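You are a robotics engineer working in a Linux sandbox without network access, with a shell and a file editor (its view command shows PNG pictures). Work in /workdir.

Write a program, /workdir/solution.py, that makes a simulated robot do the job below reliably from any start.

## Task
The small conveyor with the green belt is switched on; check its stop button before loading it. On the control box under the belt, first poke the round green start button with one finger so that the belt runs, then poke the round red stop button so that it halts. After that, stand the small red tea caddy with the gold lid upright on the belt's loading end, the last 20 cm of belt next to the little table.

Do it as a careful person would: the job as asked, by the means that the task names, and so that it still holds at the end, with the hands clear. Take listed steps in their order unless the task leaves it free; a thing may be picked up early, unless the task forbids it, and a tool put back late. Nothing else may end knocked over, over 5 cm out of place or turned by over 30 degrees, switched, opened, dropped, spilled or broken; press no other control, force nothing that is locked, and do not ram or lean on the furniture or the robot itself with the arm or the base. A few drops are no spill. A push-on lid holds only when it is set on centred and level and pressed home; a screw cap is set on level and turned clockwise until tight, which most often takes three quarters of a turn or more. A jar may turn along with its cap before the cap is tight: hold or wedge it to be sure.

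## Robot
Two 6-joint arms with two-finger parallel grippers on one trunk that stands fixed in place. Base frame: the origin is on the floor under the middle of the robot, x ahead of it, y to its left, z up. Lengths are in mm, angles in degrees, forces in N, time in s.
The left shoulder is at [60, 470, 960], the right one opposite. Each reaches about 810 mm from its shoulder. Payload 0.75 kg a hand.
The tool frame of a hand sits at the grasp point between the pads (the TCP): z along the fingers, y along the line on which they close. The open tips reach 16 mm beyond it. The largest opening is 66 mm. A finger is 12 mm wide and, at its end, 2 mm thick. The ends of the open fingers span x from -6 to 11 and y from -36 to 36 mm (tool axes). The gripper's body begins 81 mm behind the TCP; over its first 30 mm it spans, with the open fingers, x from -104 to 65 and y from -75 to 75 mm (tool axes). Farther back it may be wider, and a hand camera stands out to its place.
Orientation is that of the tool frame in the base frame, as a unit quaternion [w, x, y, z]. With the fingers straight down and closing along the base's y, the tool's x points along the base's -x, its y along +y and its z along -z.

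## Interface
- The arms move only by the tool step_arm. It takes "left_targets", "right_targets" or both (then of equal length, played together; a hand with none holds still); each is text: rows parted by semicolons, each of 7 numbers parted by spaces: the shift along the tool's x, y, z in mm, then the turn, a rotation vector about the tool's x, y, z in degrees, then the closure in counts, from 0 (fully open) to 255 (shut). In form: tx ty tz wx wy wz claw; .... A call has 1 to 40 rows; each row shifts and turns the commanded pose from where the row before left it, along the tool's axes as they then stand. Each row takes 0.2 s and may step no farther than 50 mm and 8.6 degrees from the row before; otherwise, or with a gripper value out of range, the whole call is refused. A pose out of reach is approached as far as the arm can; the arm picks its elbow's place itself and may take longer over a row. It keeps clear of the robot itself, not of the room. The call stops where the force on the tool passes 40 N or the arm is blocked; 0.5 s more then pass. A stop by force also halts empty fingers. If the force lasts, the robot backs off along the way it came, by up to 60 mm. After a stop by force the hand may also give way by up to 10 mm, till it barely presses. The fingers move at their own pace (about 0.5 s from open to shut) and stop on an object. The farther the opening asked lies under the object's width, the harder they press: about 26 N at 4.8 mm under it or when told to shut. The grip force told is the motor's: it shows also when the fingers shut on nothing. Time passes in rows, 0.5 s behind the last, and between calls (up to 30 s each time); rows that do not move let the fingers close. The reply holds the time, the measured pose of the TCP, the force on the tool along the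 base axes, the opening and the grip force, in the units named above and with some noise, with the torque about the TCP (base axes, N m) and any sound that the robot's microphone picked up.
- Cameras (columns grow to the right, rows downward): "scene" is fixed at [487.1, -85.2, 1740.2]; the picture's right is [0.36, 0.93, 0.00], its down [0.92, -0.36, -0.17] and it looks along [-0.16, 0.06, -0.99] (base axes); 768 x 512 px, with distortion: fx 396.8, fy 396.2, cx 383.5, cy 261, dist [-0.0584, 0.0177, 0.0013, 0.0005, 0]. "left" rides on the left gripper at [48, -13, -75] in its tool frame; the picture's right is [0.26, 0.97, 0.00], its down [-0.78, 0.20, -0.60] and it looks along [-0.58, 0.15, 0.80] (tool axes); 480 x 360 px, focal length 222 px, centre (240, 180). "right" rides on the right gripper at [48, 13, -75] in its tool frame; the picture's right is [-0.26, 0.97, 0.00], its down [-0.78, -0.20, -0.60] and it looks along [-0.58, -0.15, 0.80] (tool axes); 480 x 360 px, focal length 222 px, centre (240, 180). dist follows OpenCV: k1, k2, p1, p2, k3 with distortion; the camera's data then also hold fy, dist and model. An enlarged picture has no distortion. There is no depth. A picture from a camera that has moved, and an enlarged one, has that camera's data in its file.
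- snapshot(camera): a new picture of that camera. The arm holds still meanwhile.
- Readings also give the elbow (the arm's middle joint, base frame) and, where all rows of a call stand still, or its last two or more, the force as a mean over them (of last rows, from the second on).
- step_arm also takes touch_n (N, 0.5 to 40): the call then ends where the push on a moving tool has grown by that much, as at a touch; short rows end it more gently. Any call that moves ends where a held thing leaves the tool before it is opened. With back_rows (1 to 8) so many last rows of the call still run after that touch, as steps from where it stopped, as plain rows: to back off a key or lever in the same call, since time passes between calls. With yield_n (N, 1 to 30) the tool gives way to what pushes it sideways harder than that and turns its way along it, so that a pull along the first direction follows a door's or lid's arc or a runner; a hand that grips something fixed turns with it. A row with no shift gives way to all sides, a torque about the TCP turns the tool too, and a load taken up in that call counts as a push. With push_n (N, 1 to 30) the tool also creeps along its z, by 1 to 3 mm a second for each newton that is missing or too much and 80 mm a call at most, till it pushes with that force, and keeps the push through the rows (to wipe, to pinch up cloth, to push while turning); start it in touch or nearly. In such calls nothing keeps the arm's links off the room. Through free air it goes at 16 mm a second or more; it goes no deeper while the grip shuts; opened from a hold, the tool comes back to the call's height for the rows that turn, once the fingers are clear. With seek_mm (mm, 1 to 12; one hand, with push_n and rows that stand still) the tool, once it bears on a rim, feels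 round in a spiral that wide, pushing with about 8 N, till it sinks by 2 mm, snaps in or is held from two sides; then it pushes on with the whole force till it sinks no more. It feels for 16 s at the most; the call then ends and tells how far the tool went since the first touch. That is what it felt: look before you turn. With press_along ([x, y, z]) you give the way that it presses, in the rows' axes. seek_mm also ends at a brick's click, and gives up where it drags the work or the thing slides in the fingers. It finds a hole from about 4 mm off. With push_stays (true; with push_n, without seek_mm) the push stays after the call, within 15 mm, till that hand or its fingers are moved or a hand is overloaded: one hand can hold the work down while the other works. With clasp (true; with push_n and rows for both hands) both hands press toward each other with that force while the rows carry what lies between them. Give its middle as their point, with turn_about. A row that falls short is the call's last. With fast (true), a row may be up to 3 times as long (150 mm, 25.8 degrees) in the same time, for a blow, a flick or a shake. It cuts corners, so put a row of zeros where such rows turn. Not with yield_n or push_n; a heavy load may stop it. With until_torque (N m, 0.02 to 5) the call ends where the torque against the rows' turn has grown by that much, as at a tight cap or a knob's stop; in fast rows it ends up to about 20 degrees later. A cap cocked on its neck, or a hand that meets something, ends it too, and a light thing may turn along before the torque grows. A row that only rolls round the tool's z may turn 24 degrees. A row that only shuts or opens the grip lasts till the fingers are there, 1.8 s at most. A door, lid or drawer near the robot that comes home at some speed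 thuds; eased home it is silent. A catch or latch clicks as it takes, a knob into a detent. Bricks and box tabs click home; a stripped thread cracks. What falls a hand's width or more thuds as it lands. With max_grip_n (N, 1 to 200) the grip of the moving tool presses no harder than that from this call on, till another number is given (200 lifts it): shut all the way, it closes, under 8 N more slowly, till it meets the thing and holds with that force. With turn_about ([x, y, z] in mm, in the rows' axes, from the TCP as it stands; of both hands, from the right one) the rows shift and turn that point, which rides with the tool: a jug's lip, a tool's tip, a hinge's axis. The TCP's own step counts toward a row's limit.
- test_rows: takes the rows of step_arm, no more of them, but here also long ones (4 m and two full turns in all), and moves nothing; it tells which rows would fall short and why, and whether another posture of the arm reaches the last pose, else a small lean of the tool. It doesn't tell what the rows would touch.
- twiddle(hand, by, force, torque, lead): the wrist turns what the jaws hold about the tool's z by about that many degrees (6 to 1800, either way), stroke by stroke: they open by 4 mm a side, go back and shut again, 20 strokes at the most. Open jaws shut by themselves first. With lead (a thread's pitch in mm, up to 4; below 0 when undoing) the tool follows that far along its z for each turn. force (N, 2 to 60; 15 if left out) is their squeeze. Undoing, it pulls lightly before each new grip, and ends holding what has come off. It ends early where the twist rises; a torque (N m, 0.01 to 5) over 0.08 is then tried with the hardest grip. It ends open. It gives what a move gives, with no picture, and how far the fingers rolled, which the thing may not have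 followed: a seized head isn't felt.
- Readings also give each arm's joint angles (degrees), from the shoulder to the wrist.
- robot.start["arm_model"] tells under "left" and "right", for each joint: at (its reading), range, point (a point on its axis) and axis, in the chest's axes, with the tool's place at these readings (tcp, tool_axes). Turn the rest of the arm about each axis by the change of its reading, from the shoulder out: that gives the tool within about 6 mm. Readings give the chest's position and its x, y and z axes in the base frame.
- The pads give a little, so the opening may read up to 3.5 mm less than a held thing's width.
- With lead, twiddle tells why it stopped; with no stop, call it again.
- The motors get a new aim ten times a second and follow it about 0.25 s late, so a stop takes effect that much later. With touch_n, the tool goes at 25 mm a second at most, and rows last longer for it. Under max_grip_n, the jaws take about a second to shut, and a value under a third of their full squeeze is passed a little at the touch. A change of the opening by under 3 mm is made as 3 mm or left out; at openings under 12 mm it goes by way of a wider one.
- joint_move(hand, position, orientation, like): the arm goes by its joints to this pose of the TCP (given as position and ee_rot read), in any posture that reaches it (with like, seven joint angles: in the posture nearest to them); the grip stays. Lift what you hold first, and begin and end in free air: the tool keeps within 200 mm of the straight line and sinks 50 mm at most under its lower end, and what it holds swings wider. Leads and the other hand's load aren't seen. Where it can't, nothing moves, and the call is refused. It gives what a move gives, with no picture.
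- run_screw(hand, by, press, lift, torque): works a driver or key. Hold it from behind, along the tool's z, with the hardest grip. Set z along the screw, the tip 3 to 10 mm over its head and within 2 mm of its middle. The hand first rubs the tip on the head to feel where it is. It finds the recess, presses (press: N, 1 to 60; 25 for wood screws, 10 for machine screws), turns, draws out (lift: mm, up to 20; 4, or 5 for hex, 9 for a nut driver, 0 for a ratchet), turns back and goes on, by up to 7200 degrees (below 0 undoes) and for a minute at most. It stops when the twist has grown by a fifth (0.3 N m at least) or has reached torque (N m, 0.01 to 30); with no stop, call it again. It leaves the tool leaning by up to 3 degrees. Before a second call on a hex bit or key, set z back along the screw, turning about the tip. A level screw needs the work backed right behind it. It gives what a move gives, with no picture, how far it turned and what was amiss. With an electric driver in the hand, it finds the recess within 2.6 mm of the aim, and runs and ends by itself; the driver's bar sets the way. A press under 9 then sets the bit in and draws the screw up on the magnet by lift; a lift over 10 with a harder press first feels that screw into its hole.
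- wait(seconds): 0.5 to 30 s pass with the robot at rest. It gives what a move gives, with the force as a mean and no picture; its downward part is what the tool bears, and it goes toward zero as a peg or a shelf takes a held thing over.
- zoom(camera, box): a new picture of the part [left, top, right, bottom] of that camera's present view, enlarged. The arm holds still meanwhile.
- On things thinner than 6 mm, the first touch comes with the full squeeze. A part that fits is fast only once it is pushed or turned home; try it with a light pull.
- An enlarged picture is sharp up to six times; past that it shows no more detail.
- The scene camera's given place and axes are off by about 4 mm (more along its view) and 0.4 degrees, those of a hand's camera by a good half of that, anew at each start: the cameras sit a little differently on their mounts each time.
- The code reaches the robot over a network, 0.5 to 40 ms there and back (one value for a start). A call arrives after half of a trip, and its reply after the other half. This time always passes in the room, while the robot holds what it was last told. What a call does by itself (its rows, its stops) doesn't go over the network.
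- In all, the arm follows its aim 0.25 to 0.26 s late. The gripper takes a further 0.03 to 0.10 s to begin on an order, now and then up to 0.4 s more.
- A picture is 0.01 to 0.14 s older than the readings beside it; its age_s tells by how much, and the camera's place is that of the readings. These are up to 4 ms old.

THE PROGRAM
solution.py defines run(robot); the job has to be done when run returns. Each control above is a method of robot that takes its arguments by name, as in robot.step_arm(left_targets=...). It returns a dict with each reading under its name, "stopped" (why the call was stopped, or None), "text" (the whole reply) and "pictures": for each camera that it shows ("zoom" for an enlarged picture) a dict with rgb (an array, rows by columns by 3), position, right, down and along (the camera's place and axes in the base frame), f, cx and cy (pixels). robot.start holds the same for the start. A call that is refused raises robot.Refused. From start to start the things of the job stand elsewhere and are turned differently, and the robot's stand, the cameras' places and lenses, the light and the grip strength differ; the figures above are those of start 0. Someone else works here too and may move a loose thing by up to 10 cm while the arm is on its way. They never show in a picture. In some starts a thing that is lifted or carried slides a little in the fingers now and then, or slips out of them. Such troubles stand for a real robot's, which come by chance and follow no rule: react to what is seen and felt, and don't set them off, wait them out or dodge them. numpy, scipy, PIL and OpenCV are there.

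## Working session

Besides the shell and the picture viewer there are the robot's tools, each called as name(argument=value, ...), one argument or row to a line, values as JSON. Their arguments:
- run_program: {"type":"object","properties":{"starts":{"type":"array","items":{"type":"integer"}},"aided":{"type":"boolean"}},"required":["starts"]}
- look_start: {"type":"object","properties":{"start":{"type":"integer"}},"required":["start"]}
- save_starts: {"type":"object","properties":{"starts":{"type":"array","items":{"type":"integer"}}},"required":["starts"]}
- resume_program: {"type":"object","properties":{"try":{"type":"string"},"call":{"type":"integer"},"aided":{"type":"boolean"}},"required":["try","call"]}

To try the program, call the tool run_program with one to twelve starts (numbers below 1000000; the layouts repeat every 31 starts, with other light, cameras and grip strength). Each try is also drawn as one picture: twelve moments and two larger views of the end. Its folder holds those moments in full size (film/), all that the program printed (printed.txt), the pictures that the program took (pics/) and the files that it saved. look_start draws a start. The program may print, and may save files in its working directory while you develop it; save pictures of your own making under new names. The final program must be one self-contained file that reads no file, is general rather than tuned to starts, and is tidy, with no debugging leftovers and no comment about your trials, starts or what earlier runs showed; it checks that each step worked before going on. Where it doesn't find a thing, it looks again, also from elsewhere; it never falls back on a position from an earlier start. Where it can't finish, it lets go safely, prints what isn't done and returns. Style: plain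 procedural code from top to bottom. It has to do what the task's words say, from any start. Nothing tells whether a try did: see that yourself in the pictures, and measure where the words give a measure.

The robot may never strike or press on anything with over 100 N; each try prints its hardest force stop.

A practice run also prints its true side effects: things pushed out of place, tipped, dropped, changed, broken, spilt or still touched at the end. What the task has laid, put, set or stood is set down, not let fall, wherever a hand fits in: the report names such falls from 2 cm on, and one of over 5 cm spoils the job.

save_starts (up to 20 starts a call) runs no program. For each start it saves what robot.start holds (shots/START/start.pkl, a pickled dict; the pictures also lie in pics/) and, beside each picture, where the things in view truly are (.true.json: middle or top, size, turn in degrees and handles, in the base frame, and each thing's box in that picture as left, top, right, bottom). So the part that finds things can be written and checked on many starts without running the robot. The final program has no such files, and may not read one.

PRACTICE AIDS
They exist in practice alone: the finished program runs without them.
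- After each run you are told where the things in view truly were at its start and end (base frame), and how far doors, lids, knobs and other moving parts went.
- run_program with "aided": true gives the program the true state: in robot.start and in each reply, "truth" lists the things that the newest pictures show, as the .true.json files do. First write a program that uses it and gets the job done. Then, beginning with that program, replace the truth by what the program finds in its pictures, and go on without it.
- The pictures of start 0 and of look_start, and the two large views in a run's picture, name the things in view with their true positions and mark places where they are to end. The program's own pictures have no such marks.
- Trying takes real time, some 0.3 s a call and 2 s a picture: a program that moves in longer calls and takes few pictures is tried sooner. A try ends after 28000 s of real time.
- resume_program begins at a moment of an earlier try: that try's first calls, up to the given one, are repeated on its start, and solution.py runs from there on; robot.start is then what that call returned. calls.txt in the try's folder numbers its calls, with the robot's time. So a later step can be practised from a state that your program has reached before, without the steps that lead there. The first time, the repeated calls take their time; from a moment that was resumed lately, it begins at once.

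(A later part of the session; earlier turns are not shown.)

```bash
cd /workdir; sed 's/\[.stops so far[^]]*\]//; s/  */ /g; s/\[ /[/g' runs/010_start0/printed.txt | cut -c1-175 | sed -n '1,32p;56,150p'; ls runs/010_start0/pics/*.png | xargs -n1 basename | sed 's/.png//' | tr '\n' ' '
```

```text
t=3.1 l d=[-61.6 483.8 45. ] p=[290.6 519.9 1024.2] F=[3.1 1.1 -3.9] w=66.0 q=[-14 -26 0 122 2 80 -15] ['[381.0, 247.0, 818.0]0']
t=4.9 r d=[-157.4 -101.2 16.3] p=[293.1 -500.2 1029.6] F=[14. 0. 5.5] w=66.0 q=[-8 -27 0 122 1 80 -8] ['[381.0, 247.0, 818.0]0']
t=8.2 r d=[0. 0. 0.] p=[371.9 -260.5 925.2] F=[3.1 -0.2 8.9] w=66.0 q=[33 -5 0 152 -4 -33 2] ['[381.0, 247.0, 818.0]0']
t=9.5 r d=[-60.5 59.4 -125.2] p=[310.5 -206.4 798.5] F=[-4.6 -9.1 6.5] w=66.0 q=[56 18 0 146 38 -30 -15] ['[381.0, 247.0, 818.0]0']
 panel {'green': [array([418.6, -180.6, 704.6])], 'red': [array([412.9, -228.2, 704.9])]} [False]
t=10.6 r d=[16.9 -30.5 -21.7] p=[328.3 -229.5 778.7] F=[2.7 4.5 7.7] w=66.0 q=[49 22 0 147 24 -35 -6] ['[381.0, 247.0, 818.0]0']
 panel {'green': [array([429.8, -182.8, 708.4]), array([622.6, -343.9, 547.1])], 'red': [array([424.4, -231.5, 708.2])]} [False]
t=11.7 r d=[29. 46.1 -31.2] p=[354.2 -190.4 744.5] F=[-5.7 -8.9 6.6] w=66.0 q=[50 32 0 136 27 -34 -8] ['[381.0, 247.0, 818.0]0']
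t=12.4 r d=[3.1 7. 3. ] p=[357.4 -184.2 744.7] F=[-4.9 -8.3 4.5] w=66.0 q=[51 33 0 134 28 -32 -10] ['[381.0, 247.0, 818.0]0']
 button green [array([423.5, -177.3, 709.1])]
t=13.3 r d=[11.8 9.5 -14.5] p=[367.7 -172.7 733.1] F=[-8.2 -7.4 8.4] w=66.0 q=[51 36 0 130 28 -32 -10] ['[381.0, 247.0, 818.0]0']
t=14.0 r d=[1.5 -2. -2.9] p=[368. -174.1 729. ] F=[-6.3 -4.3 9.8] w=66.0 q=[50 37 0 130 27 -32 -9] ['[381.0, 247.0, 818.0]0']
 button green [array([424.2, -176.2, 708.5])]
t=14.9 r d=[9.6 19.3 -13.4] p=[380.4 -157.9 716.5] F=[-6. -8.6 7.6] w=66.0 q=[51 40 0 125 29 -31 -10] ['[381.0, 247.0, 818.0]0']
t=15.6 r d=[-2.8 3.1 -0.9] p=[377.7 -153.8 714.2] F=[-6.3 -8.9 9. ] w=66.0 q=[51 41 0 125 30 -31 -11] ['[381.0, 247.0, 818.0]0']
t=16.7 r d=[3. -0.8 1.4] p=[377.5 -153.8 713.7] F=[-7.2 -6.4 5.6] w=66.0 q=[51 41 0 125 30 -31 -11] ['[381.0, 247.0, 818.0]0']
 gap 16.0 off [0. -0.8 1.4] push 0.0
t=17.9 r d=[3. -0.9 2. ] p=[381. -155.2 713.4] F=[-6.5 -5.2 3.4] w=66.0 q=[51 41 0 124 30 -30 -11] ['[381.0, 247.0, 818.0]0']
 gap 16.2 off [0. -0.9 2. ] push 0.0
t=19.0 r d=[3. 0.6 2. ] p=[382.4 -155.6 713.1] F=[-6.4 -6. 0.7] w=66.0 q=[50 41 0 124 30 -30 -12] ['[381.0, 247.0, 818.0]0']
 gap 12.7 off [-0. 0.5 2.3] push 0.0
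t=20.1 r d=[3. 1. 2.] p=[385. -155.5 713.3] F=[-6.3 -6. -1. ] w=66.0 q=[50 41 0 124 30 -29 -12] ['[381.0, 247.0, 818.0]0']
 gap 11.4 off [-0. 1. 2.6] push 0.0
t=21.3 r d=[3. 0.8 2. ] p=[387. -154.9 713.6] F=[-5.7 -5.2 -3.1] w=66.0 q=[50 41 0 123 30 -28 -13] ['[381.0, 247.0, 818.0]0']
 gap 8.7 off [-0. 0.8 2.4] push 0.0
t=22.4 r d=[3. 0.3 2. ] p=[389.7 -155.9 713.5] F=[-5.5 -5. -5.1] w=66.0 q=[49 41 0 123 30 -28 -13] ['[381.0, 247.0, 818.0]0']
 gap 6.8 off [-0. 0.3 2.1] push -0.2
t=23.6 r d=[3. 1.4 2. ] p=[391.7 -154.8 714.2] F=[-5.4 -4.1 -6.6] w=66.0 q=[49 41 0 122 30 -27 -14] ['[381.0, 247.0, 818.0]0']
 gap 4.1 off [-0. 1.4 2.3] push -0.3
t=24.7 r d=[3. 0. 0.] p=[394.8 -154.2 715.3] F=[-6.1 -4.2 -4.1] w=65.8 q=[49 41 0 122 30 -27 -14] ['[381.0, 247.0, 818.0]0', 0.3]
 gap 2.0 off [-0. 0.2 1.5] push 0.4
t=25.8 r d=[3. 0. 0.] p=[396.9 -154. 715.3] F=[-8.4 -5.5 -2.2] w=65.8 q=[49 41 0 122 30 -26 -14] ['[381.0, 247.0, 818.0]0', 2.1]
t=40.2 r d=[3. 0.2 0.4] p=[392.1 -205.8 715.8] F=[-8.2 -5.2 6.7] w=66.0 q=[42 39 0 131 16 -34 -4] ['[381.0, 247.0, 818.0]0']
 gap 8.4 off [-0. 0.2 0.4] push 0.0
t=41.4 r d=[3. -0.2 0.1] p=[394.9 -206.4 716.4] F=[-8.4 -5.6 8.3] w=66.0 q=[42 39 0 130 15 -34 -4] ['[381.0, 247.0, 818.0]0']
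 gap 5.2 off [0. -0.2 0.1] push 0.3
t=42.5 r d=[3. 0. 0.] p=[396.9 -206. 716.4] F=[-9.6 -5.3 8.2] w=65.8 q=[42 39 0 130 15 -34 -4] ['[381.0, 247.0, 818.0]0', 1.2]
 gap 2.3 off [-0. 0.3 -0.5] push 1.4
t=43.7 r d=[3. 0. 0.] p=[399.5 -206. 716.1] F=[-11.9 -6.7 10.5] w=65.8 q=[42 39 0 130 14 -33 -4] ['heard: click'] ['[381.0, 247.0, 818.0]0', 3.5]
 gap 0.3 off [0. -0.1 -0.5] push 3.7
t=44.8 r d=[2. 0. 0.] p=[400.7 -206. 716.1] F=[-11.8 -7.2 10.5] w=65.8 q=[41 39 0 130 14 -33 -4] ['[381.0, 247.0, 818.0]0', 4.8]
 gap -2.2 off [0. -0.1 -0.1] push 3.7
t=45.8 r d=[-45. -0.2 -0. ] p=[361.9 -206.4 711.7] F=[6.4 4.1 -4.7] w=66.0 q=[47 39 0 135 19 -38 -3] ['[381.0, 247.0, 818.0]0']
t=46.9 r d=[-26. -32. 72.] p=[334.5 -236.9 781.3] F=[5.3 6.3 -13.7] w=66.0 q=[47 21 0 147 22 -32 -7] ['[381.0, 247.0, 818.0]0']
 panel {'green': [array([430.4, -181.5, 710.7]), array([600.5, -331. , 555.4])], 'red': [array([423.2, -230.7, 710.5])]} [False]
t=48.6 r d=[40.2 -49.8 148.7] p=[376.3 -284.3 931.5] F=[11.5 7.1 -8.1] w=66.0 q=[26 -8 0 153 -18 -29 12] ['[381.0, 247.0, 818.0]0']
t=51.5 r d=[0. 0. 0.] p=[288.9 -498.4 1020.4] F=[2. 1.4 -9.4] w=66.0 q=[-8 -26 0 123 1 80 -8] ['[381.0, 247.0, 818.0]0']
lids [array([374.4, 241.2, 836. ]), array([434. , 451.5, 836. ])] [np.float64(250.53041143281789), np.float64(-405.401091809994)]
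plan left [374.4 241.2 836. ] [330. 138. 836.] [np.float64(-76.03694344245588), np.float64(-90.88016252588262)] 74.99999999999994
t=54.8 l d=[76.4 -247.1 -38.1] p=[362.4 275.7 993. ] F=[-10.6 5.7 -2.9] w=66.0 q=[26 -5 0 110 13 66 -54] ['[381.0, 247.0, 818.0]0']
t=55.7 l d=[3.9 -1.8 -44.4] p=[370.7 271.2 955.2] F=[1.9 -0.5 7.3] w=66.0 q=[26 -1 0 114 14 58 -56] ['[381.0, 247.0, 818.0]0']
t=56.4 l d=[-4.4 2.7 -6.6] p=[366.5 272.9 945.6] F=[3.6 -1.4 6.7] w=66.0 q=[26 -1 0 116 14 56 -57] ['[381.0, 247.0, 818.0]0']
 lid [384.1 251.9 826.8] [-2.2 -4.5 99.9] 0.27 whole ('[382. 256. 830.4]', '[-10.3 12.3 98.7]', 0.42)
t=58.1 l d=[-1.2 16.4 -57.9] p=[365.3 286.3 890.8] F=[1.2 -2.7 6.7] w=66.0 q=[22 0 0 128 28 38 -76] ['[381.0, 247.0, 818.0]0']
 lid [379.1 244.4 826.8] [0.2 -5.7 99.8] 0.19 whole ('[377.9 247. 826. ]', '[-8.6 11.8 98.9]', 0.42)
 stage 75 miss [2.1 -15.4 -7.3] axis [-8.6 11.8 98.9]
t=59.1 l d=[2.1 -12.4 -10.4] p=[363.8 276.9 876.4] F=[-10.7 5.2 0.4] w=66.0 q=[24 3 0 128 28 36 -73] ['[381.0, 247.0, 818.0]0']
t=59.9 l d=[3.6 -3. 4. ] p=[368.2 274.1 880. ] F=[-9.7 5.7 -0.4] w=66.0 q=[24 3 0 127 27 37 -72] ['[381.0, 247.0, 818.0]0']
 lid [379.3 243.3 829.7] [-0.5 -5. 99.9] 0.16 whole ('[378.6 244.8 829. ]', '[-7. 6.4 99.5]', 0.38)
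 stage 75 miss [2.8 -6.9 5.7] axis [-7. 6.4 99.5]
t=60.8 l d=[2. -7.1 6.1] p=[370.5 267.2 886.5] F=[-11.5 5.2 0. ] w=66.0 q=[26 4 0 124 21 39 -65] ['[381.0, 247.0, 818.0]0']
 lid [380.7 244.6 829.8] [-1.8 -5.2 99.9] 0.17 whole ('[379.3 247.9 830. ]', '[-9.1 11.1 99. ]', 0.34)
 stage 75 miss [-0.8 6.3 1. ] axis [-9.1 11.1 99. ]
t=61.7 l d=[-1.1 6. 0.6] p=[371.2 270.2 883.4] F=[9.9 -4.3 1. ] w=66.0 q=[24 4 0 125 25 38 -70] ['[381.0, 247.0, 818.0]0']
t=62.4 l d=[-1.8 3. 3.7] p=[369.5 273.8 883.2] F=[12. -6.9 -3.7] w=66.0 q=[24 3 0 126 26 38 -71] ['[381.0, 247.0, 818.0]0']
 lid [379.1 244.3 829.4] [-0.5 -5.2 99.9] 0.18 whole ('[378.1 246.7 828.9]', '[-7.4 9.7 99.2]', 0.42)
 stage 75 miss [-0.1 -2.2 -1.6] axis [-7.4 9.7 99.2]
t=63.7 l d=[1.9 -11.1 -29.6] p=[373.1 263.1 865. ] F=[2.2 -0.6 7.7] w=66.0 q=[26 6 0 126 28 33 -73] ['[381.0, 247.0, 818.0]0']
t=64.4 l d=[-1.7 -0.4 -11.4] p=[371.5 262. 854. ] F=[2.3 0.1 6.2] w=66.0 q=[26 8 0 127 30 31 -75] ['[381.0, 247.0, 818.0]0']
 lid [378.2 240.9 830.3] [-0.7 -4.6 99.9] 0.16 whole ('[377.7 242. 829.6]', '[-5.2 4.8 99.7]', 0.33)
 stage 42 miss [2.4 -9. 2.4] axis [-5.2 4.8 99.7]
t=65.2 l d=[2.3 -8.3 1.9] p=[369.9 256.3 851.6] F=[-9.7 6.4 1.9] w=66.0 q=[27 8 0 126 29 31 -73] ['[381.0, 247.0, 818.0]0']
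t=66.0 l d=[3.9 -2.6 4.3] p=[374.2 253.4 855.8] F=[-11.6 5.8 0.1] w=66.0 q=[27 8 0 125 28 32 -72] ['[381.0, 247.0, 818.0]0']
 lid [379.3 241.6 831.6] [-0.8 -4.9 99.9] 0.15 whole ('[378.5 242.9 831.1]', '[-6. 4.7 99.7]', 0.29)
 stage 42 miss [0.6 0.9 2.1] axis [-6. 4.7 99.7]
t=67.2 l d=[2.8 -9.3 -38.4] p=[375.7 244.2 818.5] F=[-9.8 6.2 5.1] w=66.0 q=[28 15 0 125 33 26 -76] ['[381.0, 247.0, 818.0]0']
 lid [378.2 238.4 831.6] [-0.5 -4.7 99.9] 0.23 whole ('[378. 238.4 831.5]', '[-2.5 -2.1 99.9]', 0.23)
 stage 0 miss [1.3 -5.4 1.1] axis [-2.5 -2.1 99.9]
GRASP left tcp-scene [1.3 3. -4.5]
t=69.2 l d=[0. 0. 0.] p=[376.1 243.5 818.3] F=[-8.8 5.9 4.2] w=46.5 q=[28 15 0 125 33 26 -76] ['[382.0, 247.0, 818.0]1']
t=70.1 l d=[0. 0. 25.] p=[373. 246.1 830.1] F=[-1.7 1.1 -10.5] w=46.5 q=[28 13 0 124 29 30 -71] ['[378.0, 249.0, 830.0]1']
t=70.8 l d=[3.1 -2.6 13.2] p=[376.5 243.8 842.6] F=[-1.2 1.4 -10.1] w=46.5 q=[28 12 0 123 27 32 -69] ['[382.0, 246.0, 843.0]1']
 lid [381.1 237.6 856.9] [1.1 -5.1 99.9] 0.44 whole ('[380.4 237.7 857. ]', '[-1.5 -5.6 99.8]', 0.19)
t=72.5 l d=[-44.8 -103.5 0.7] p=[335.5 140. 856.3] F=[-9.9 8.9 2.4] w=46.0 q=[44 15 0 115 24 34 -66] ['[340.0, 142.0, 856.0]2']
t=73.2 l d=[-3.8 0.3 -13. ] p=[335.7 136.6 848.2] F=[3. -1.8 5.2] w=46.0 q=[44 17 0 115 26 32 -67] ['[341.0, 139.0, 848.0]3']
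t=74.0 l d=[-4. 3.7 -4.9] p=[330.6 140.3 841.3] F=[3.5 -3. 5. ] w=46.0 q=[44 17 0 116 27 31 -68] ['[336.0, 142.0, 841.0]2']
 lid [332.7 133.6 855.4] [-3.5 -1.8 99.9] 0.47 whole ('[332. 134.2 855.4]', '[-6.5 -0.9 99.8]', 0.17)
t=74.8 l d=[1.1 -0. -5. ] p=[331.2 139.6 837.5] F=[0.2 -1.1 6.2] w=46.0 q=[44 17 0 116 27 30 -69] ['[337.0, 142.0, 837.0]3']
t=75.9 l d=[0. 0. -3.] p=[331.3 139.1 835.1] F=[2.6 -1.9 6. ] w=46.0 q=[44 18 0 116 28 30 -69] ['[337.0, 142.0, 835.0]3']
 bearing 6.03
t=77.1 l d=[-0.1 0.5 -3. ] p=[330.5 139.7 831.8] F=[2.1 -2. 6.2] w=45.5 q=[44 18 0 117 28 30 -70] ['[337.0, 142.0, 830.0]3']
 bearing 6.16
t=78.2 l d=[0.7 -0.1 -3. ] p=[330.6 139.7 828.8] F=[-0. -0.1 5.8] w=45.5 q=[44 18 0 117 29 29 -70] ['[336.0, 142.0, 827.0]3']
 bearing 5.77
t=79.3 l d=[0.6 -0.1 -3. ] p=[330.8 139.6 825.1] F=[-0.8 0.4 6.1] w=45.5 q=[44 19 0 117 29 29 -71] ['[337.0, 142.0, 823.0]3']
 bearing 6.06
t=80.5 l d=[0.4 0. -3. ] p=[331.1 139.5 822.2] F=[-0.9 0.6 5.6] w=45.5 q=[44 20 0 117 30 28 -72] ['[337.0, 142.0, 820.0]3']
 bearing 5.56
t=81.6 l d=[0.1 0.1 -3. ] p=[331.7 139.1 820.8] F=[-2.1 1.6 8.7] w=45.5 q=[44 20 0 117 30 28 -72] ['[338.0, 142.0, 819.0]3']
 bearing 8.74
t=82.7 l d=[-0.5 0.5 -3. ] p=[332.6 138.1 820.9] F=[-2.1 2.9 13.6] w=45.5 q=[44 20 0 117 31 28 -72] ['[339.0, 141.0, 819.0]3']
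 bearing 13.56
t=84.1 l d=[0. 0. 0.] p=[332.4 139.4 817.4] F=[0.2 1.3 8.5] w=65.8 q=[44 20 0 117 30 28 -72] ['[338.0, 141.0, 818.0]0']
t=85.4 l d=[-1.8 11.5 42.6] p=[327.7 152.5 845.8] F=[9.5 -10. -6.9] w=66.0 q=[43 15 0 118 25 33 -68] ['[338.0, 141.0, 818.0]0']
t=86.5 l d=[-2.2 18.3 96.5] p=[323.4 173.5 938.6] F=[-1. 0. -9.] w=66.0 q=[41 2 0 114 19 50 -61] ['[338.0, 141.0, 818.0]0']
t=89.9 l d=[-33.4 346.5 91.4] p=[290.6 517.8 1036. ] F=[-8.9 -2. -7.6] w=66.0 q=[-14 -27 0 120 3 81 -15] ['[338.0, 141.0, 818.0]0']
lids [array([434. , 451.5, 836. ]), array([333., 137., 836.])] [np.float64(-404.5716266605106), np.float64(155.09989689647696)]
plan right [333. 137. 836.] [616.8 -99.9 836. ] [np.float64(80.78403020688786), np.float64(48.61291151117514)] 58.99999999999999
t=93.9 r d=[32.5 570.7 -51.2] p=[321.2 64.9 969. ] F=[-10.4 -18.1 -4.1] w=66.0 q=[61 31 0 68 12 54 -25] ['[338.0, 141.0, 818.0]0']
t=94.7 r d=[1.1 6. -34.6] p=[323.8 75.2 941.4] F=[3.4 3.2 7.5] w=66.0 q=[61 34 0 68 13 50 -26] ['[338.0, 141.0, 818.0]0']
t=95.4 r d=[-1.5 -4.3 -7. ] p=[321.3 71.4 927.1] F=[3.8 9.3 4.8] w=66.0 q=[61 34 0 71 14 48 -26] ['[338.0, 141.0, 818.0]0']
 lid [336. 143.3 843. ] [9.3 -3.8 99.5] 0.21 whole ('[335.8 142.6 840.6]', '[4.1 -23.1 97.2]', 0.64)
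t=96.8 r d=[12.2 11.3 -48.6] p=[332. 83.1 885.9] F=[2.7 3.8 5.9] w=66.0 q=[58 36 0 82 44 29 -56] ['[390.0, 168.0, 818.0]0']
t=97.6 r d=[1.5 -0.4 -7.4] p=[333.5 83.6 877.9] F=[2.9 3.2 6.4] w=66.0 q=[57 37 0 82 46 28 -58] ['[390.0, 168.0, 818.0]0']
 lid [435.2 236.4 822.6] [8.2 -22.9 97. ] 0.57 whole ('[420.2 210.6 825.5]', '[-12.2 -39.4 91.1]', 0.78)
 stage 75 miss [70.3 56.6 -57.7] axis [-12.2 -39.4 91.1]
t=98.8 r d=[0. 0. 0.] p=[333.4 83.1 877.2] F=[1.5 3.1 5.7] w=66.0 q=[57 37 0 82 46 28 -58] ['[390.0, 168.0, 818.0]0']
t=100.2 r d=[-1.4 -21. 36.3] p=[331.9 61.4 889. ] F=[11.4 16.7 -5.9] w=66.0 q=[56 33 0 86 44 30 -56] ['[390.0, 168.0, 818.0]0']
t=101.3 r d=[-1.9 -34. 86.6] p=[331.2 29.6 976.7] F=[8.8 11.8 -4.2] w=66.0 q=[54 21 0 87 36 39 -47] ['[390.0, 168.0, 818.0]0']
t=104.6 r d=[-41.2 -529.6 53.3] p=[290.6 -497.6 1051.7] F=[-8.2 1.7 -10. ] w=66.0 q=[-8 -27 0 117 1 85 -8] ['[390.0, 168.0, 818.0]0']
lids [array([385.4, 162.6, 836. ]), array([434. , 451.4, 836. ])] [np.float64(151.40026360064695), np.float64(-404.7364113603218)]
plan right [385.4 162.6 836. ] [648. -100. 836.] [np.float64(62.77938587973771), np.float64(32.18022483660433)] 45.0
t=108.8 r d=[52.8 578.5 -96.8] p=[344.3 71.7 950.8] F=[-7.9 -17.7 0.1] w=66.0 q=[62 28 0 82 1 27 -1] ['[390.0, 168.0, 818.0]0']
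t=109.5 r d=[-0.9 9.2 -35.9] p=[344.3 83.2 920.8] F=[0.7 -2.8 4.6] w=66.0 q=[63 32 0 82 0 22 0] ['[390.0, 168.0, 818.0]0']
 lid [401.7 163.9 834.3] [8.7 -3.4 99.6] 0.18 whole ('[403.2 165.8 831.8]', '[3.5 -13.5 99. ]', 0.54)
t=111.2 r d=[37.9 22.8 -57.2] p=[375.8 105.3 856.2] F=[-10.4 -13.5 6.6] w=66.0 q=[59 43 0 78 37 11 -35] ['[390.0, 168.0, 818.0]0']
t=111.9 r d=[6.4 0.7 7.4] p=[383.1 106.7 863.5] F=[-12.6 -15.6 5.1] w=66.0 q=[59 43 0 77 34 12 -33] ['[390.0, 168.0, 818.0]0']
000_left 000_right 000_scene 003_scene 006_right 009_right 012_right 015_right 032_right 036_right 039_right 043_right 056_right 059_right 063_scene 064_zoom 065_zoom 069_left 072_left 075_left 077_left 080_left 084_left 087_left 089_left 094_left 098_left 114_scene 115_zoom 116_zoom 121_right 124_right 130_scene 131_zoom 132_zoom 135_right 139_right 141_right 145_right 152_right 155_right 160_right 166_right 178_scene 179_zoom 180_zoom 183_right 185_right 187_right 192_right 196_right 199_right 206_scene 207_zoom 208_zoom 211_right 213_right 215_right 220_right 226_right 230_right 235_right 241_right 247_scene 248_zoom 249_zoom 253_right 255_right 257_right 259_right 262_right 
```

```bash
cd /workdir && wc -l dev/src.py && sed -n 1,420p dev/src.py
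```

```text
724 dev/src.py
"""Check a conveyor's start and stop buttons, then stand the red tea caddy on its loading end.

The fixed camera gives the lie of the belt, the table and the caddies. The arms' readings are
too coarse to poke or grasp by, so each hand closes in by what its own camera sees.
Lengths are in mm, angles in degrees, forces in N.
"""
import cv2
import numpy as np
from scipy.optimize import least_squares
from scipy.spatial.transform import Rotation
np.set_printoptions(precision=1, suppress=True, linewidth=200)  #D

# The robot.
UP = np.array([0.0, 0.0, 1.0])
SHOULDER = {"left": np.array([60.0, 470.0, 960.0]), "right": np.array([60.0, -470.0, 960.0])}
PARK = {"left": np.array([290.0, 520.0, 1030.0]), "right": np.array([290.0, -500.0, 1030.0])}
WRIST_REACH = 572.0                           # shoulder to wrist, with some bend left in the elbow
HAND_LENGTH = 200.0                           # wrist to TCP
FINGERTIP = np.array([-6.0, -34.0, 16.0])     # leading corner of the finger that pokes (tool axes)
HAND_OUTLINE = np.array([[0, y * side, z] for side in (-1, 1) for y, z in
                         ((36, 16), (46, 0), (56, -18), (67, -36), (75, -81))] + [[65, 0, -81]], float)
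OPEN, SHUT = 0, 255

# The things' sizes.
BENCH_HEIGHT = 800.0                          # for rough places only; eye and touch find the rest
CADDY_RADIUS, CADDY_HEIGHT, LID_HEIGHT = 24.0, 36.0, 10.0
GRIP_DEPTH = 13.0                             # the TCP goes this far under the top of the lid
BUTTON_RADIUS = {"green": 11.4, "red": 12.1}
BUTTON_HEIGHT = 7.0
LOADING_LENGTH = 200.0

# The plan view that is made of the fixed camera's picture: rows run along x, columns along y.
MAP_ORIGIN = np.array([150.0, -800.0])
MAP_SHAPE = (420, 800)
CELL = 2.0


# ---------------------------------------------------------------- geometry

def unit(vector):
    return vector / np.linalg.norm(vector)


def heading(vector):
    return np.degrees(np.arctan2(vector[1], vector[0]))


def attitude(yaw, pitch):
    """Tool axes for fingers that point along yaw, pitch below level, and close level."""
    return Rotation.from_euler("ZY", [yaw, 90 + pitch], degrees=True).as_matrix()


def turned(degrees):
    return Rotation.from_euler("z", degrees, degrees=True).as_matrix()


def levelling(axis):
    """The smallest rotation that stands this axis upright."""
    return Rotation.align_vectors([UP], [axis])[0].as_matrix()


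def project(picture, points):
    """The pixels at which these points show."""
    offset = np.asarray(points, float) - picture["position"]
    depth = np.maximum(offset @ picture["along"], 1.0)
    x, y = offset @ picture["right"] / depth, offset @ picture["down"] / depth
    if "dist" in picture:
        k1, k2, p1, p2, k3 = picture["dist"]
        r2 = x * x + y * y
        gain = 1 + k1 * r2 + k2 * r2 ** 2 + k3 * r2 ** 3
        x, y = (x * gain + 2 * p1 * x * y + p2 * (r2 + 2 * x * x),
                y * gain + 2 * p2 * x * y + p1 * (r2 + 2 * y * y))
    return np.stack([picture["cx"] + picture["f"] * x,
                     picture["cy"] + picture.get("fy", picture["f"]) * y], -1)


def rays(picture, pixels):
    """The unit directions in which a hand camera sees these pixels."""
    x, y = (pixels[:, :1] - picture["cx"]) / picture["f"], (pixels[:, 1:] - picture["cy"]) / picture["f"]
    directions = picture["along"] + x * picture["right"] + y * picture["down"]
    return directions / np.linalg.norm(directions, axis=1, keepdims=True)


def circle(count):
    angles = np.linspace(0, 2 * np.pi, count, endpoint=False)
    return np.stack([np.cos(angles), np.sin(angles)], -1)


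def rims(top, axis, radius, height):
    """Points on both rims of a cylinder."""
    first = unit(np.cross(axis, np.eye(3)[np.argmin(np.abs(axis))]))
    rim = top + radius * circle(72) @ np.array([first, np.cross(axis, first)])
    return np.vstack([rim, rim - height * axis])


# ---------------------------------------------------------------- pictures

def balanced(rgb):
    """The picture, lightly smoothed, with its pale parts made grey."""
    image = cv2.GaussianBlur(rgb, (0, 0), 0.7).astype(np.float32) + 4
    lowest = image.min(-1)
    pale = image[(lowest >= np.percentile(lowest, 94)) & (image.max(-1) < 257)]
    if len(pale) < 200:
        return image
    white = np.median(pale, axis=0)
    return image * np.clip(white.mean() / white, 0.8, 1.25).astype(np.float32)


def colour_masks(image):
    r, g, b = np.moveaxis(image, -1, 0)
    return {"red": (r > 1.9 * g) & (r > 1.7 * b) & (r > 45),
            "green": (g > 1.4 * r) & (g > 1.1 * b) & (g > 28),
            "blue": (b > 1.5 * r) & (b > 1.2 * g),
            "gold": (g > np.minimum(1.55 * b, b + 65)) & (r > 0.92 * g) & (r < 1.5 * g) & (g > 60),
            "dark": (image.max(-1) < 0.35 * np.percentile(g, 90)) & (image.max(-1) < 1.45 * image.min(-1))}


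def morph(mask, operation, radius):
    disc = cv2.getStructuringElement(cv2.MORPH_ELLIPSE, (2 * int(radius) + 1,) * 2)
    return cv2.morphologyEx(mask.astype(np.uint8), operation, disc) > 0


def outlines(mask, least_area):
    """The outlines of a mask's blobs, the largest first."""
    contours, _ = cv2.findContours(mask.astype(np.uint8), cv2.RETR_EXTERNAL, cv2.CHAIN_APPROX_NONE)
    contours = sorted((c for c in contours if cv2.contourArea(c) >= least_area), key=cv2.contourArea)
    return [c[:, 0].astype(np.float32) for c in reversed(contours)]


def hull_mask(shape, pixels):
    corners = cv2.convexHull(np.clip(np.round(pixels), -5000, 5000).astype(np.int32))
    return cv2.fillConvexPoly(np.zeros(shape, np.uint8), corners, 1) > 0


def solidity(outline):
    return cv2.contourArea(outline) / max(cv2.contourArea(cv2.convexHull(outline)), 1)


def hidden_parts(masks):
    """Where an outline may be cut off by a finger or by the picture's edge."""
    hidden = morph(morph(masks["dark"], cv2.MORPH_OPEN, 2), cv2.MORPH_DILATE, 4)
    hidden[:2] = hidden[-2:] = hidden[:, :2] = hidden[:, -2:] = True
    return hidden


def fit_cylinder(picture, outline, hidden, radius, height, axis):
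    """Place a cylinder of known size so that its silhouette matches the outline.

    Gives the middle of its top, its axis and the misfit; None if too little of it shows.
    """
    directions = circle(32).T
    extent = outline @ directions
    farthest = outline[extent.argmax(0)].astype(int)
    free = ~hidden[farthest[:, 1], farthest[:, 0]]
    if free.sum() < 14:
        return None
    sight = rays(picture, outline)
    middle = unit(sight.mean(0))
    distance = np.hypot(radius, height / 3) / np.arccos((sight @ middle).min())

    def misfit(guess):
        model = project(picture, rims(guess[:3], unit(axis + guess[3:]), radius, height)) @ directions
        gaps = (model.max(0) - extent.max(0) - 0.5)[free] * distance / picture["f"]
        return np.concatenate([gaps, 2 * guess[3:]])

    guess = np.concatenate([picture["position"] + distance * middle + axis * height / 2, np.zeros(3)])
    fit = least_squares(misfit, guess, loss="soft_l1", f_scale=0.4, x_scale=[1, 1, 1, 0.02, 0.02, 0.02],
                        max_nfev=40)
    return fit.x[:3], unit(axis + fit.x[3:]), np.abs(fit.fun[:-3]).mean()


def buttons_in(picture, facing):
    """The round red and green things in a hand camera's picture, placed as if they were buttons."""
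    masks = colour_masks(balanced(picture["rgb"]))
    hidden = hidden_parts(masks)
    found = {"green": [], "red": []}
    for colour in found:
        for outline in outlines(masks[colour], 90)[:12]:
            if solidity(outline) < 0.9:
                continue
            fit = fit_cylinder(picture, outline, hidden, BUTTON_RADIUS[colour], BUTTON_HEIGHT, facing)
            if fit and fit[2] < 0.55 and fit[1] @ facing > 0.9:
                found[colour].append(fit[0])
    return found


def lamp_in(picture, buttons, facing):
    """Whether the RUN lamp beside the buttons is lit; None if it doesn't show."""
    image = balanced(picture["rgb"])
    r, g, b = np.moveaxis(image, -1, 0)
    middle = (buttons["green"] + buttons["red"]) / 2
    glowing = picture["rgb"][..., 1] > 235
    unlit = (g > 1.3 * r) & (g > 1.2 * b)
    for lit, mask in ((True, glowing), (False, unlit)):
        for outline in outlines(mask, 30):
            sight = rays(picture, outline)
            points = picture["position"] + sight * ((middle - picture["position"]) @ facing / (sight @ facing))[:, None]
            centre = points.mean(0)
            radii = np.linalg.norm(points - centre, axis=1)
            if not (3.5 < radii.mean() < 10.5 and radii.std() < 0.25 * radii.mean() and solidity(outline) > 0.85
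                    and 60 < np.linalg.norm(centre - middle) < 180 and abs(centre[2] - middle[2]) < 50):
                continue
            spot = hull_mask(g.shape, outline)
            halo = morph(spot, cv2.MORPH_DILATE, 3) & ~spot
            if not lit or np.mean(g[halo]) > 1.08 * np.mean(r[halo] + b[halo]) / 2:
                return lit
    return None


def caddies_in(picture, upright=UP):
    """The red caddies with a gold lid in a hand camera's picture: the lid's middle and the axis of each."""
    masks = colour_masks(balanced(picture["rgb"]))
    hidden = hidden_parts(masks)
    shape = hidden.shape
    found = []
    for blob in outlines(morph(masks["gold"], cv2.MORPH_OPEN, 2), 250)[:6]:
        trim = 0.15 * np.sqrt(cv2.contourArea(blob))
        filled = cv2.fillPoly(np.zeros(shape, np.uint8), [blob.astype(np.int32)], 1)
        lids = outlines(morph(filled, cv2.MORPH_OPEN, trim), 200)
        lid = lids and fit_cylinder(picture, lids[0], hidden, CADDY_RADIUS, LID_HEIGHT, upright)
        if not lid or lid[2] > 1.3:
            continue
        top, axis, _ = lid
        cap = hull_mask(shape, lids[0])
        wall = hull_mask(shape, project(picture, rims(top - 14 * axis, axis, CADDY_RADIUS, CADDY_HEIGHT - 14)))
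        wall &= ~cap & ~masks["dark"]
        red = (masks["red"] & wall).sum()
        if red < max(0.2 * wall.sum(), 15) or red < 2 * (masks["blue"] & wall).sum():
            continue
        room = hull_mask(shape, project(picture, rims(top - 12 * axis, axis, CADDY_RADIUS + 3, CADDY_HEIGHT - 4)))
        body = morph(cap | (room & (masks["red"] | masks["gold"])), cv2.MORPH_CLOSE, 3)
        whole = fit_cylinder(picture, outlines(body, 1)[0], hidden, CADDY_RADIUS, CADDY_HEIGHT, axis)
        if whole and whole[2] < 0.8:
            top, axis, _ = whole
        if VERBOSE: print("      lid", lid[0], lid[1] * 100, round(lid[2], 2), "whole", whole and (str(whole[0]), str(whole[1] * 100), round(float(whole[2]), 2)))  #D
        found.append((top, axis))
    return found


# ---------------------------------------------------------------- the view from above

def map_points(height):
    rows, columns = np.indices(MAP_SHAPE)
    return np.stack([MAP_ORIGIN[0] + CELL * rows, MAP_ORIGIN[1] + CELL * columns, np.full(MAP_SHAPE, height)], -1)


def map_values(grid, points):
    cells = np.clip(np.round((points[..., :2] - MAP_ORIGIN) / CELL).astype(int), 0, np.array(MAP_SHAPE) - 1)
    return grid[cells[..., 0], cells[..., 1]]


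def from_map(pixel, height):
    return np.array([*(MAP_ORIGIN + CELL * np.array(pixel[::-1])), height])


def plan_view(picture, image, height):
    """The picture laid out on a level plane; black where the camera doesn't see."""
    pixels = project(picture, map_points(height)).astype(np.float32)
    return cv2.remap(image, pixels[..., 0], pixels[..., 1], cv2.INTER_LINEAR)


def distance_to(mask):
    return CELL * cv2.distanceTransform((~mask).astype(np.uint8), cv2.DIST_L2, 5)


def find_belt(plan):
    """The belt's loading end, which is the one with a pale table top beyond it, and that top's colour."""
    blobs = outlines(morph(colour_masks(plan)["green"], cv2.MORPH_OPEN, 8), 40000 / CELL ** 2)
    if not blobs:
        return None
    corners = np.array([from_map(c, BENCH_HEIGHT) for c in cv2.boxPoints(cv2.minAreaRect(blobs[0]))])
    short, long = sorted((corners[1] - corners[0], corners[2] - corners[1]), key=np.linalg.norm)
    middle = corners.mean(0)
    across = unit(short) * np.sign(short @ middle)
    offsets = np.mgrid[90:220:5, -150:100:5].reshape(2, -1).T
    ends = []
    for way in (-1, 1):
        end, along = middle - way * long / 2, way * unit(long)
        patch = map_values(plan, end + offsets @ np.array([-along, across]))
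        patch = patch[(patch.max(-1) < 1.15 * patch.min(-1)) & (patch.min(-1) > 90)]
        ends.append((len(patch), end, along, patch))
    count, end, along, patch = max(ends, key=lambda entry: entry[0])
    if count < 80:
        return None
    return {"end": end, "along": along, "across": across, "width": np.linalg.norm(short),
            "table_colour": np.median(patch, axis=0)}


def find_table(plan, colour):
    """Masks of the table's top and of the things that stand on it."""
    ratio = np.log(np.maximum(cv2.blur(plan, (3, 3)), 1) / colour)
    bare = (np.ptp(ratio, axis=-1) < 0.085) & (ratio[..., 1] > -0.45)
    bare = morph(morph(bare, cv2.MORPH_OPEN, 2), cv2.MORPH_CLOSE, 7)
    blobs = outlines(morph(bare, cv2.MORPH_OPEN, 12), 15000 / CELL ** 2)
    near = [blob for blob in blobs if from_map(blob.min(0), 0)[0] < WRIST_REACH]
    if not near:
        return None, None
    table = hull_mask(MAP_SHAPE, near[0])
    coloured = plan.max(-1) > 1.5 * plan.min(-1)
    things = morph(coloured | (table & ~bare & plan.any(-1)), cv2.MORPH_OPEN, 2)
    return table, things & morph(table, cv2.MORPH_DILATE, 2) | morph(things, cv2.MORPH_OPEN, 8) & beyond(table)


def beyond(table):
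    """The strip behind the table's bare part, where things hide its top."""
    return np.maximum.accumulate(table, axis=0) & ~table


def find_lids(picture, image):
    """The middles of the round gold lids at a caddy's height."""
    height = BENCH_HEIGHT + CADDY_HEIGHT
    gold = colour_masks(plan_view(picture, image, height))["gold"]
    lids = []
    for outline in outlines(morph(gold, cv2.MORPH_OPEN, 5), 1200 / CELL ** 2):
        centre, radius = cv2.minEnclosingCircle(outline)
        if abs(radius * CELL - CADDY_RADIUS) < 6 and cv2.contourArea(outline) > 0.7 * np.pi * radius ** 2:
            lids.append(from_map(centre, height))
    return lids


def redness(robot, picture, lid):
    """How much more red than blue shows round a lid in an enlarged picture, in mm2."""
    rows, columns = picture["rgb"].shape[:2]
    corner = np.clip(project(picture, lid) - (63, 42), 0, (columns - 126, rows - 84)).astype(int)
    box = [int(value) for value in (*corner, *(corner + (126, 84)))]
    zoom = robot.zoom(camera="scene", box=box)["pictures"]["zoom"]
    r, g, b = np.moveaxis(balanced(zoom["rgb"]), -1, 0)
    caddy = hull_mask(r.shape, project(zoom, rims(lid, UP, CADDY_RADIUS + 3, CADDY_HEIGHT)))
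    excess = np.sum(caddy & (r > 1.5 * g) & (r > 1.5 * b)) - np.sum(caddy & (b > 1.25 * r))
    return excess * (np.linalg.norm(lid - zoom["position"]) / zoom["f"]) ** 2


def read_scene(picture):
    image = balanced(picture["rgb"])
    plan = plan_view(picture, image, BENCH_HEIGHT)
    belt = find_belt(plan)
    table, things = find_table(plan, belt["table_colour"]) if belt else (None, None)
    if table is None:
        return None
    return {"picture": picture, "belt": belt, "table": table, "things": things, "lids": find_lids(picture, image)}


def survey(rig):
    """Take both hands out of the way and look at the scene from above; None if it can't be made out."""
    for shift in (0, 90, -90):
        for hand in PARK:
            park(rig, hand, shift)
        scene = read_scene(look(rig, "scene"))
        if scene:
            return scene
    return None


# ---------------------------------------------------------------- motion

def look(rig, camera):
    return rig["robot"].snapshot(camera=camera)["pictures"][camera]


def position_of(rig, hand):
    return np.array(rig["now"][hand + "_position"], float)


def axes_of(rig, hand):
    w, x, y, z = rig["now"][hand + "_ee_rot"]
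    return Rotation.from_quat([x, y, z, w]).as_matrix()


def force_on(rig, hand):
    return np.array(rig["now"].get(hand + "_mean force", rig["now"][hand + "_wrist_force"]), float)


def step(rig, hand, shift, axes=None, pace=40, pause=0, **options):
    """One straight move by this shift (base axes) and to these tool axes. False if it was stopped."""
    start = rig["axes"][hand]
    turn = Rotation.from_matrix(start.T @ (start if axes is None else axes)).as_rotvec()
    count = int(min(max(np.linalg.norm(shift) / pace, np.degrees(np.linalg.norm(turn)) / 7) + 1, 40 - pause))
    rows = [np.concatenate([(start @ Rotation.from_rotvec(turn * i / count).as_matrix()).T @ shift,
                            np.degrees(turn)]) / count for i in range(count)] + [np.zeros(6)] * pause
    text = "; ".join(" ".join(f"{value:.3f}" for value in row) + f" {rig['claw'][hand]}" for row in rows)
    rig["now"] = rig["robot"].step_arm(**{hand + "_targets": text}, **options)
    rig["axes"][hand] = start @ Rotation.from_rotvec(turn).as_matrix()
    if Rotation.from_matrix(rig["axes"][hand].T @ axes_of(rig, hand)).magnitude() > np.radians(6):
        rig["axes"][hand] = axes_of(rig, hand)
    trace(rig, hand, shift)  #D
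    return not rig["now"]["stopped"]


def move(rig, hand, goal, axes=None, within=10, pace=40):
    """Go to a place, making up for the soft joints' lag till the hand is that close. False if stopped."""
    for _ in range(5):
        if not step(rig, hand, goal - position_of(rig, hand), axes, pace):
            return False
        if np.linalg.norm(goal - position_of(rig, hand)) < within:
            break
    return True


def swing(rig, hand, goal, axes, wrist_bend):
    """Go to a pose in free air by the joints, to have the wrist bent down (+) or up (-) there."""
    x, y, z, w = (float(value) for value in Rotation.from_matrix(axes).as_quat())
    base = heading(goal - SHOULDER[hand]) * (1 if hand == "right" else -1)
    rig["now"] = rig["robot"].joint_move(hand=hand, position=[float(value) for value in goal],
                                         orientation=[w, x, y, z],
                                         like=[float(base), 0, 0, 120, 0, wrist_bend, 0])
    rig["axes"][hand] = axes_of(rig, hand) if rig["now"]["stopped"] else axes
    trace(rig, hand, np.zeros(3))  #D
    return not rig["now"]["stopped"]


def set_claw(rig, hand, closure):
    rig["claw"][hand] = closure
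    step(rig, hand, np.zeros(3), pause=2)


def park(rig, hand, shift=0):
    """Rise, then go to rest in front of the shoulder, fingers down."""
    goal, axes = PARK[hand] + [0, shift, 0], attitude(0, 85)
    here = position_of(rig, hand)
    if np.linalg.norm(goal - here) < 30:
```

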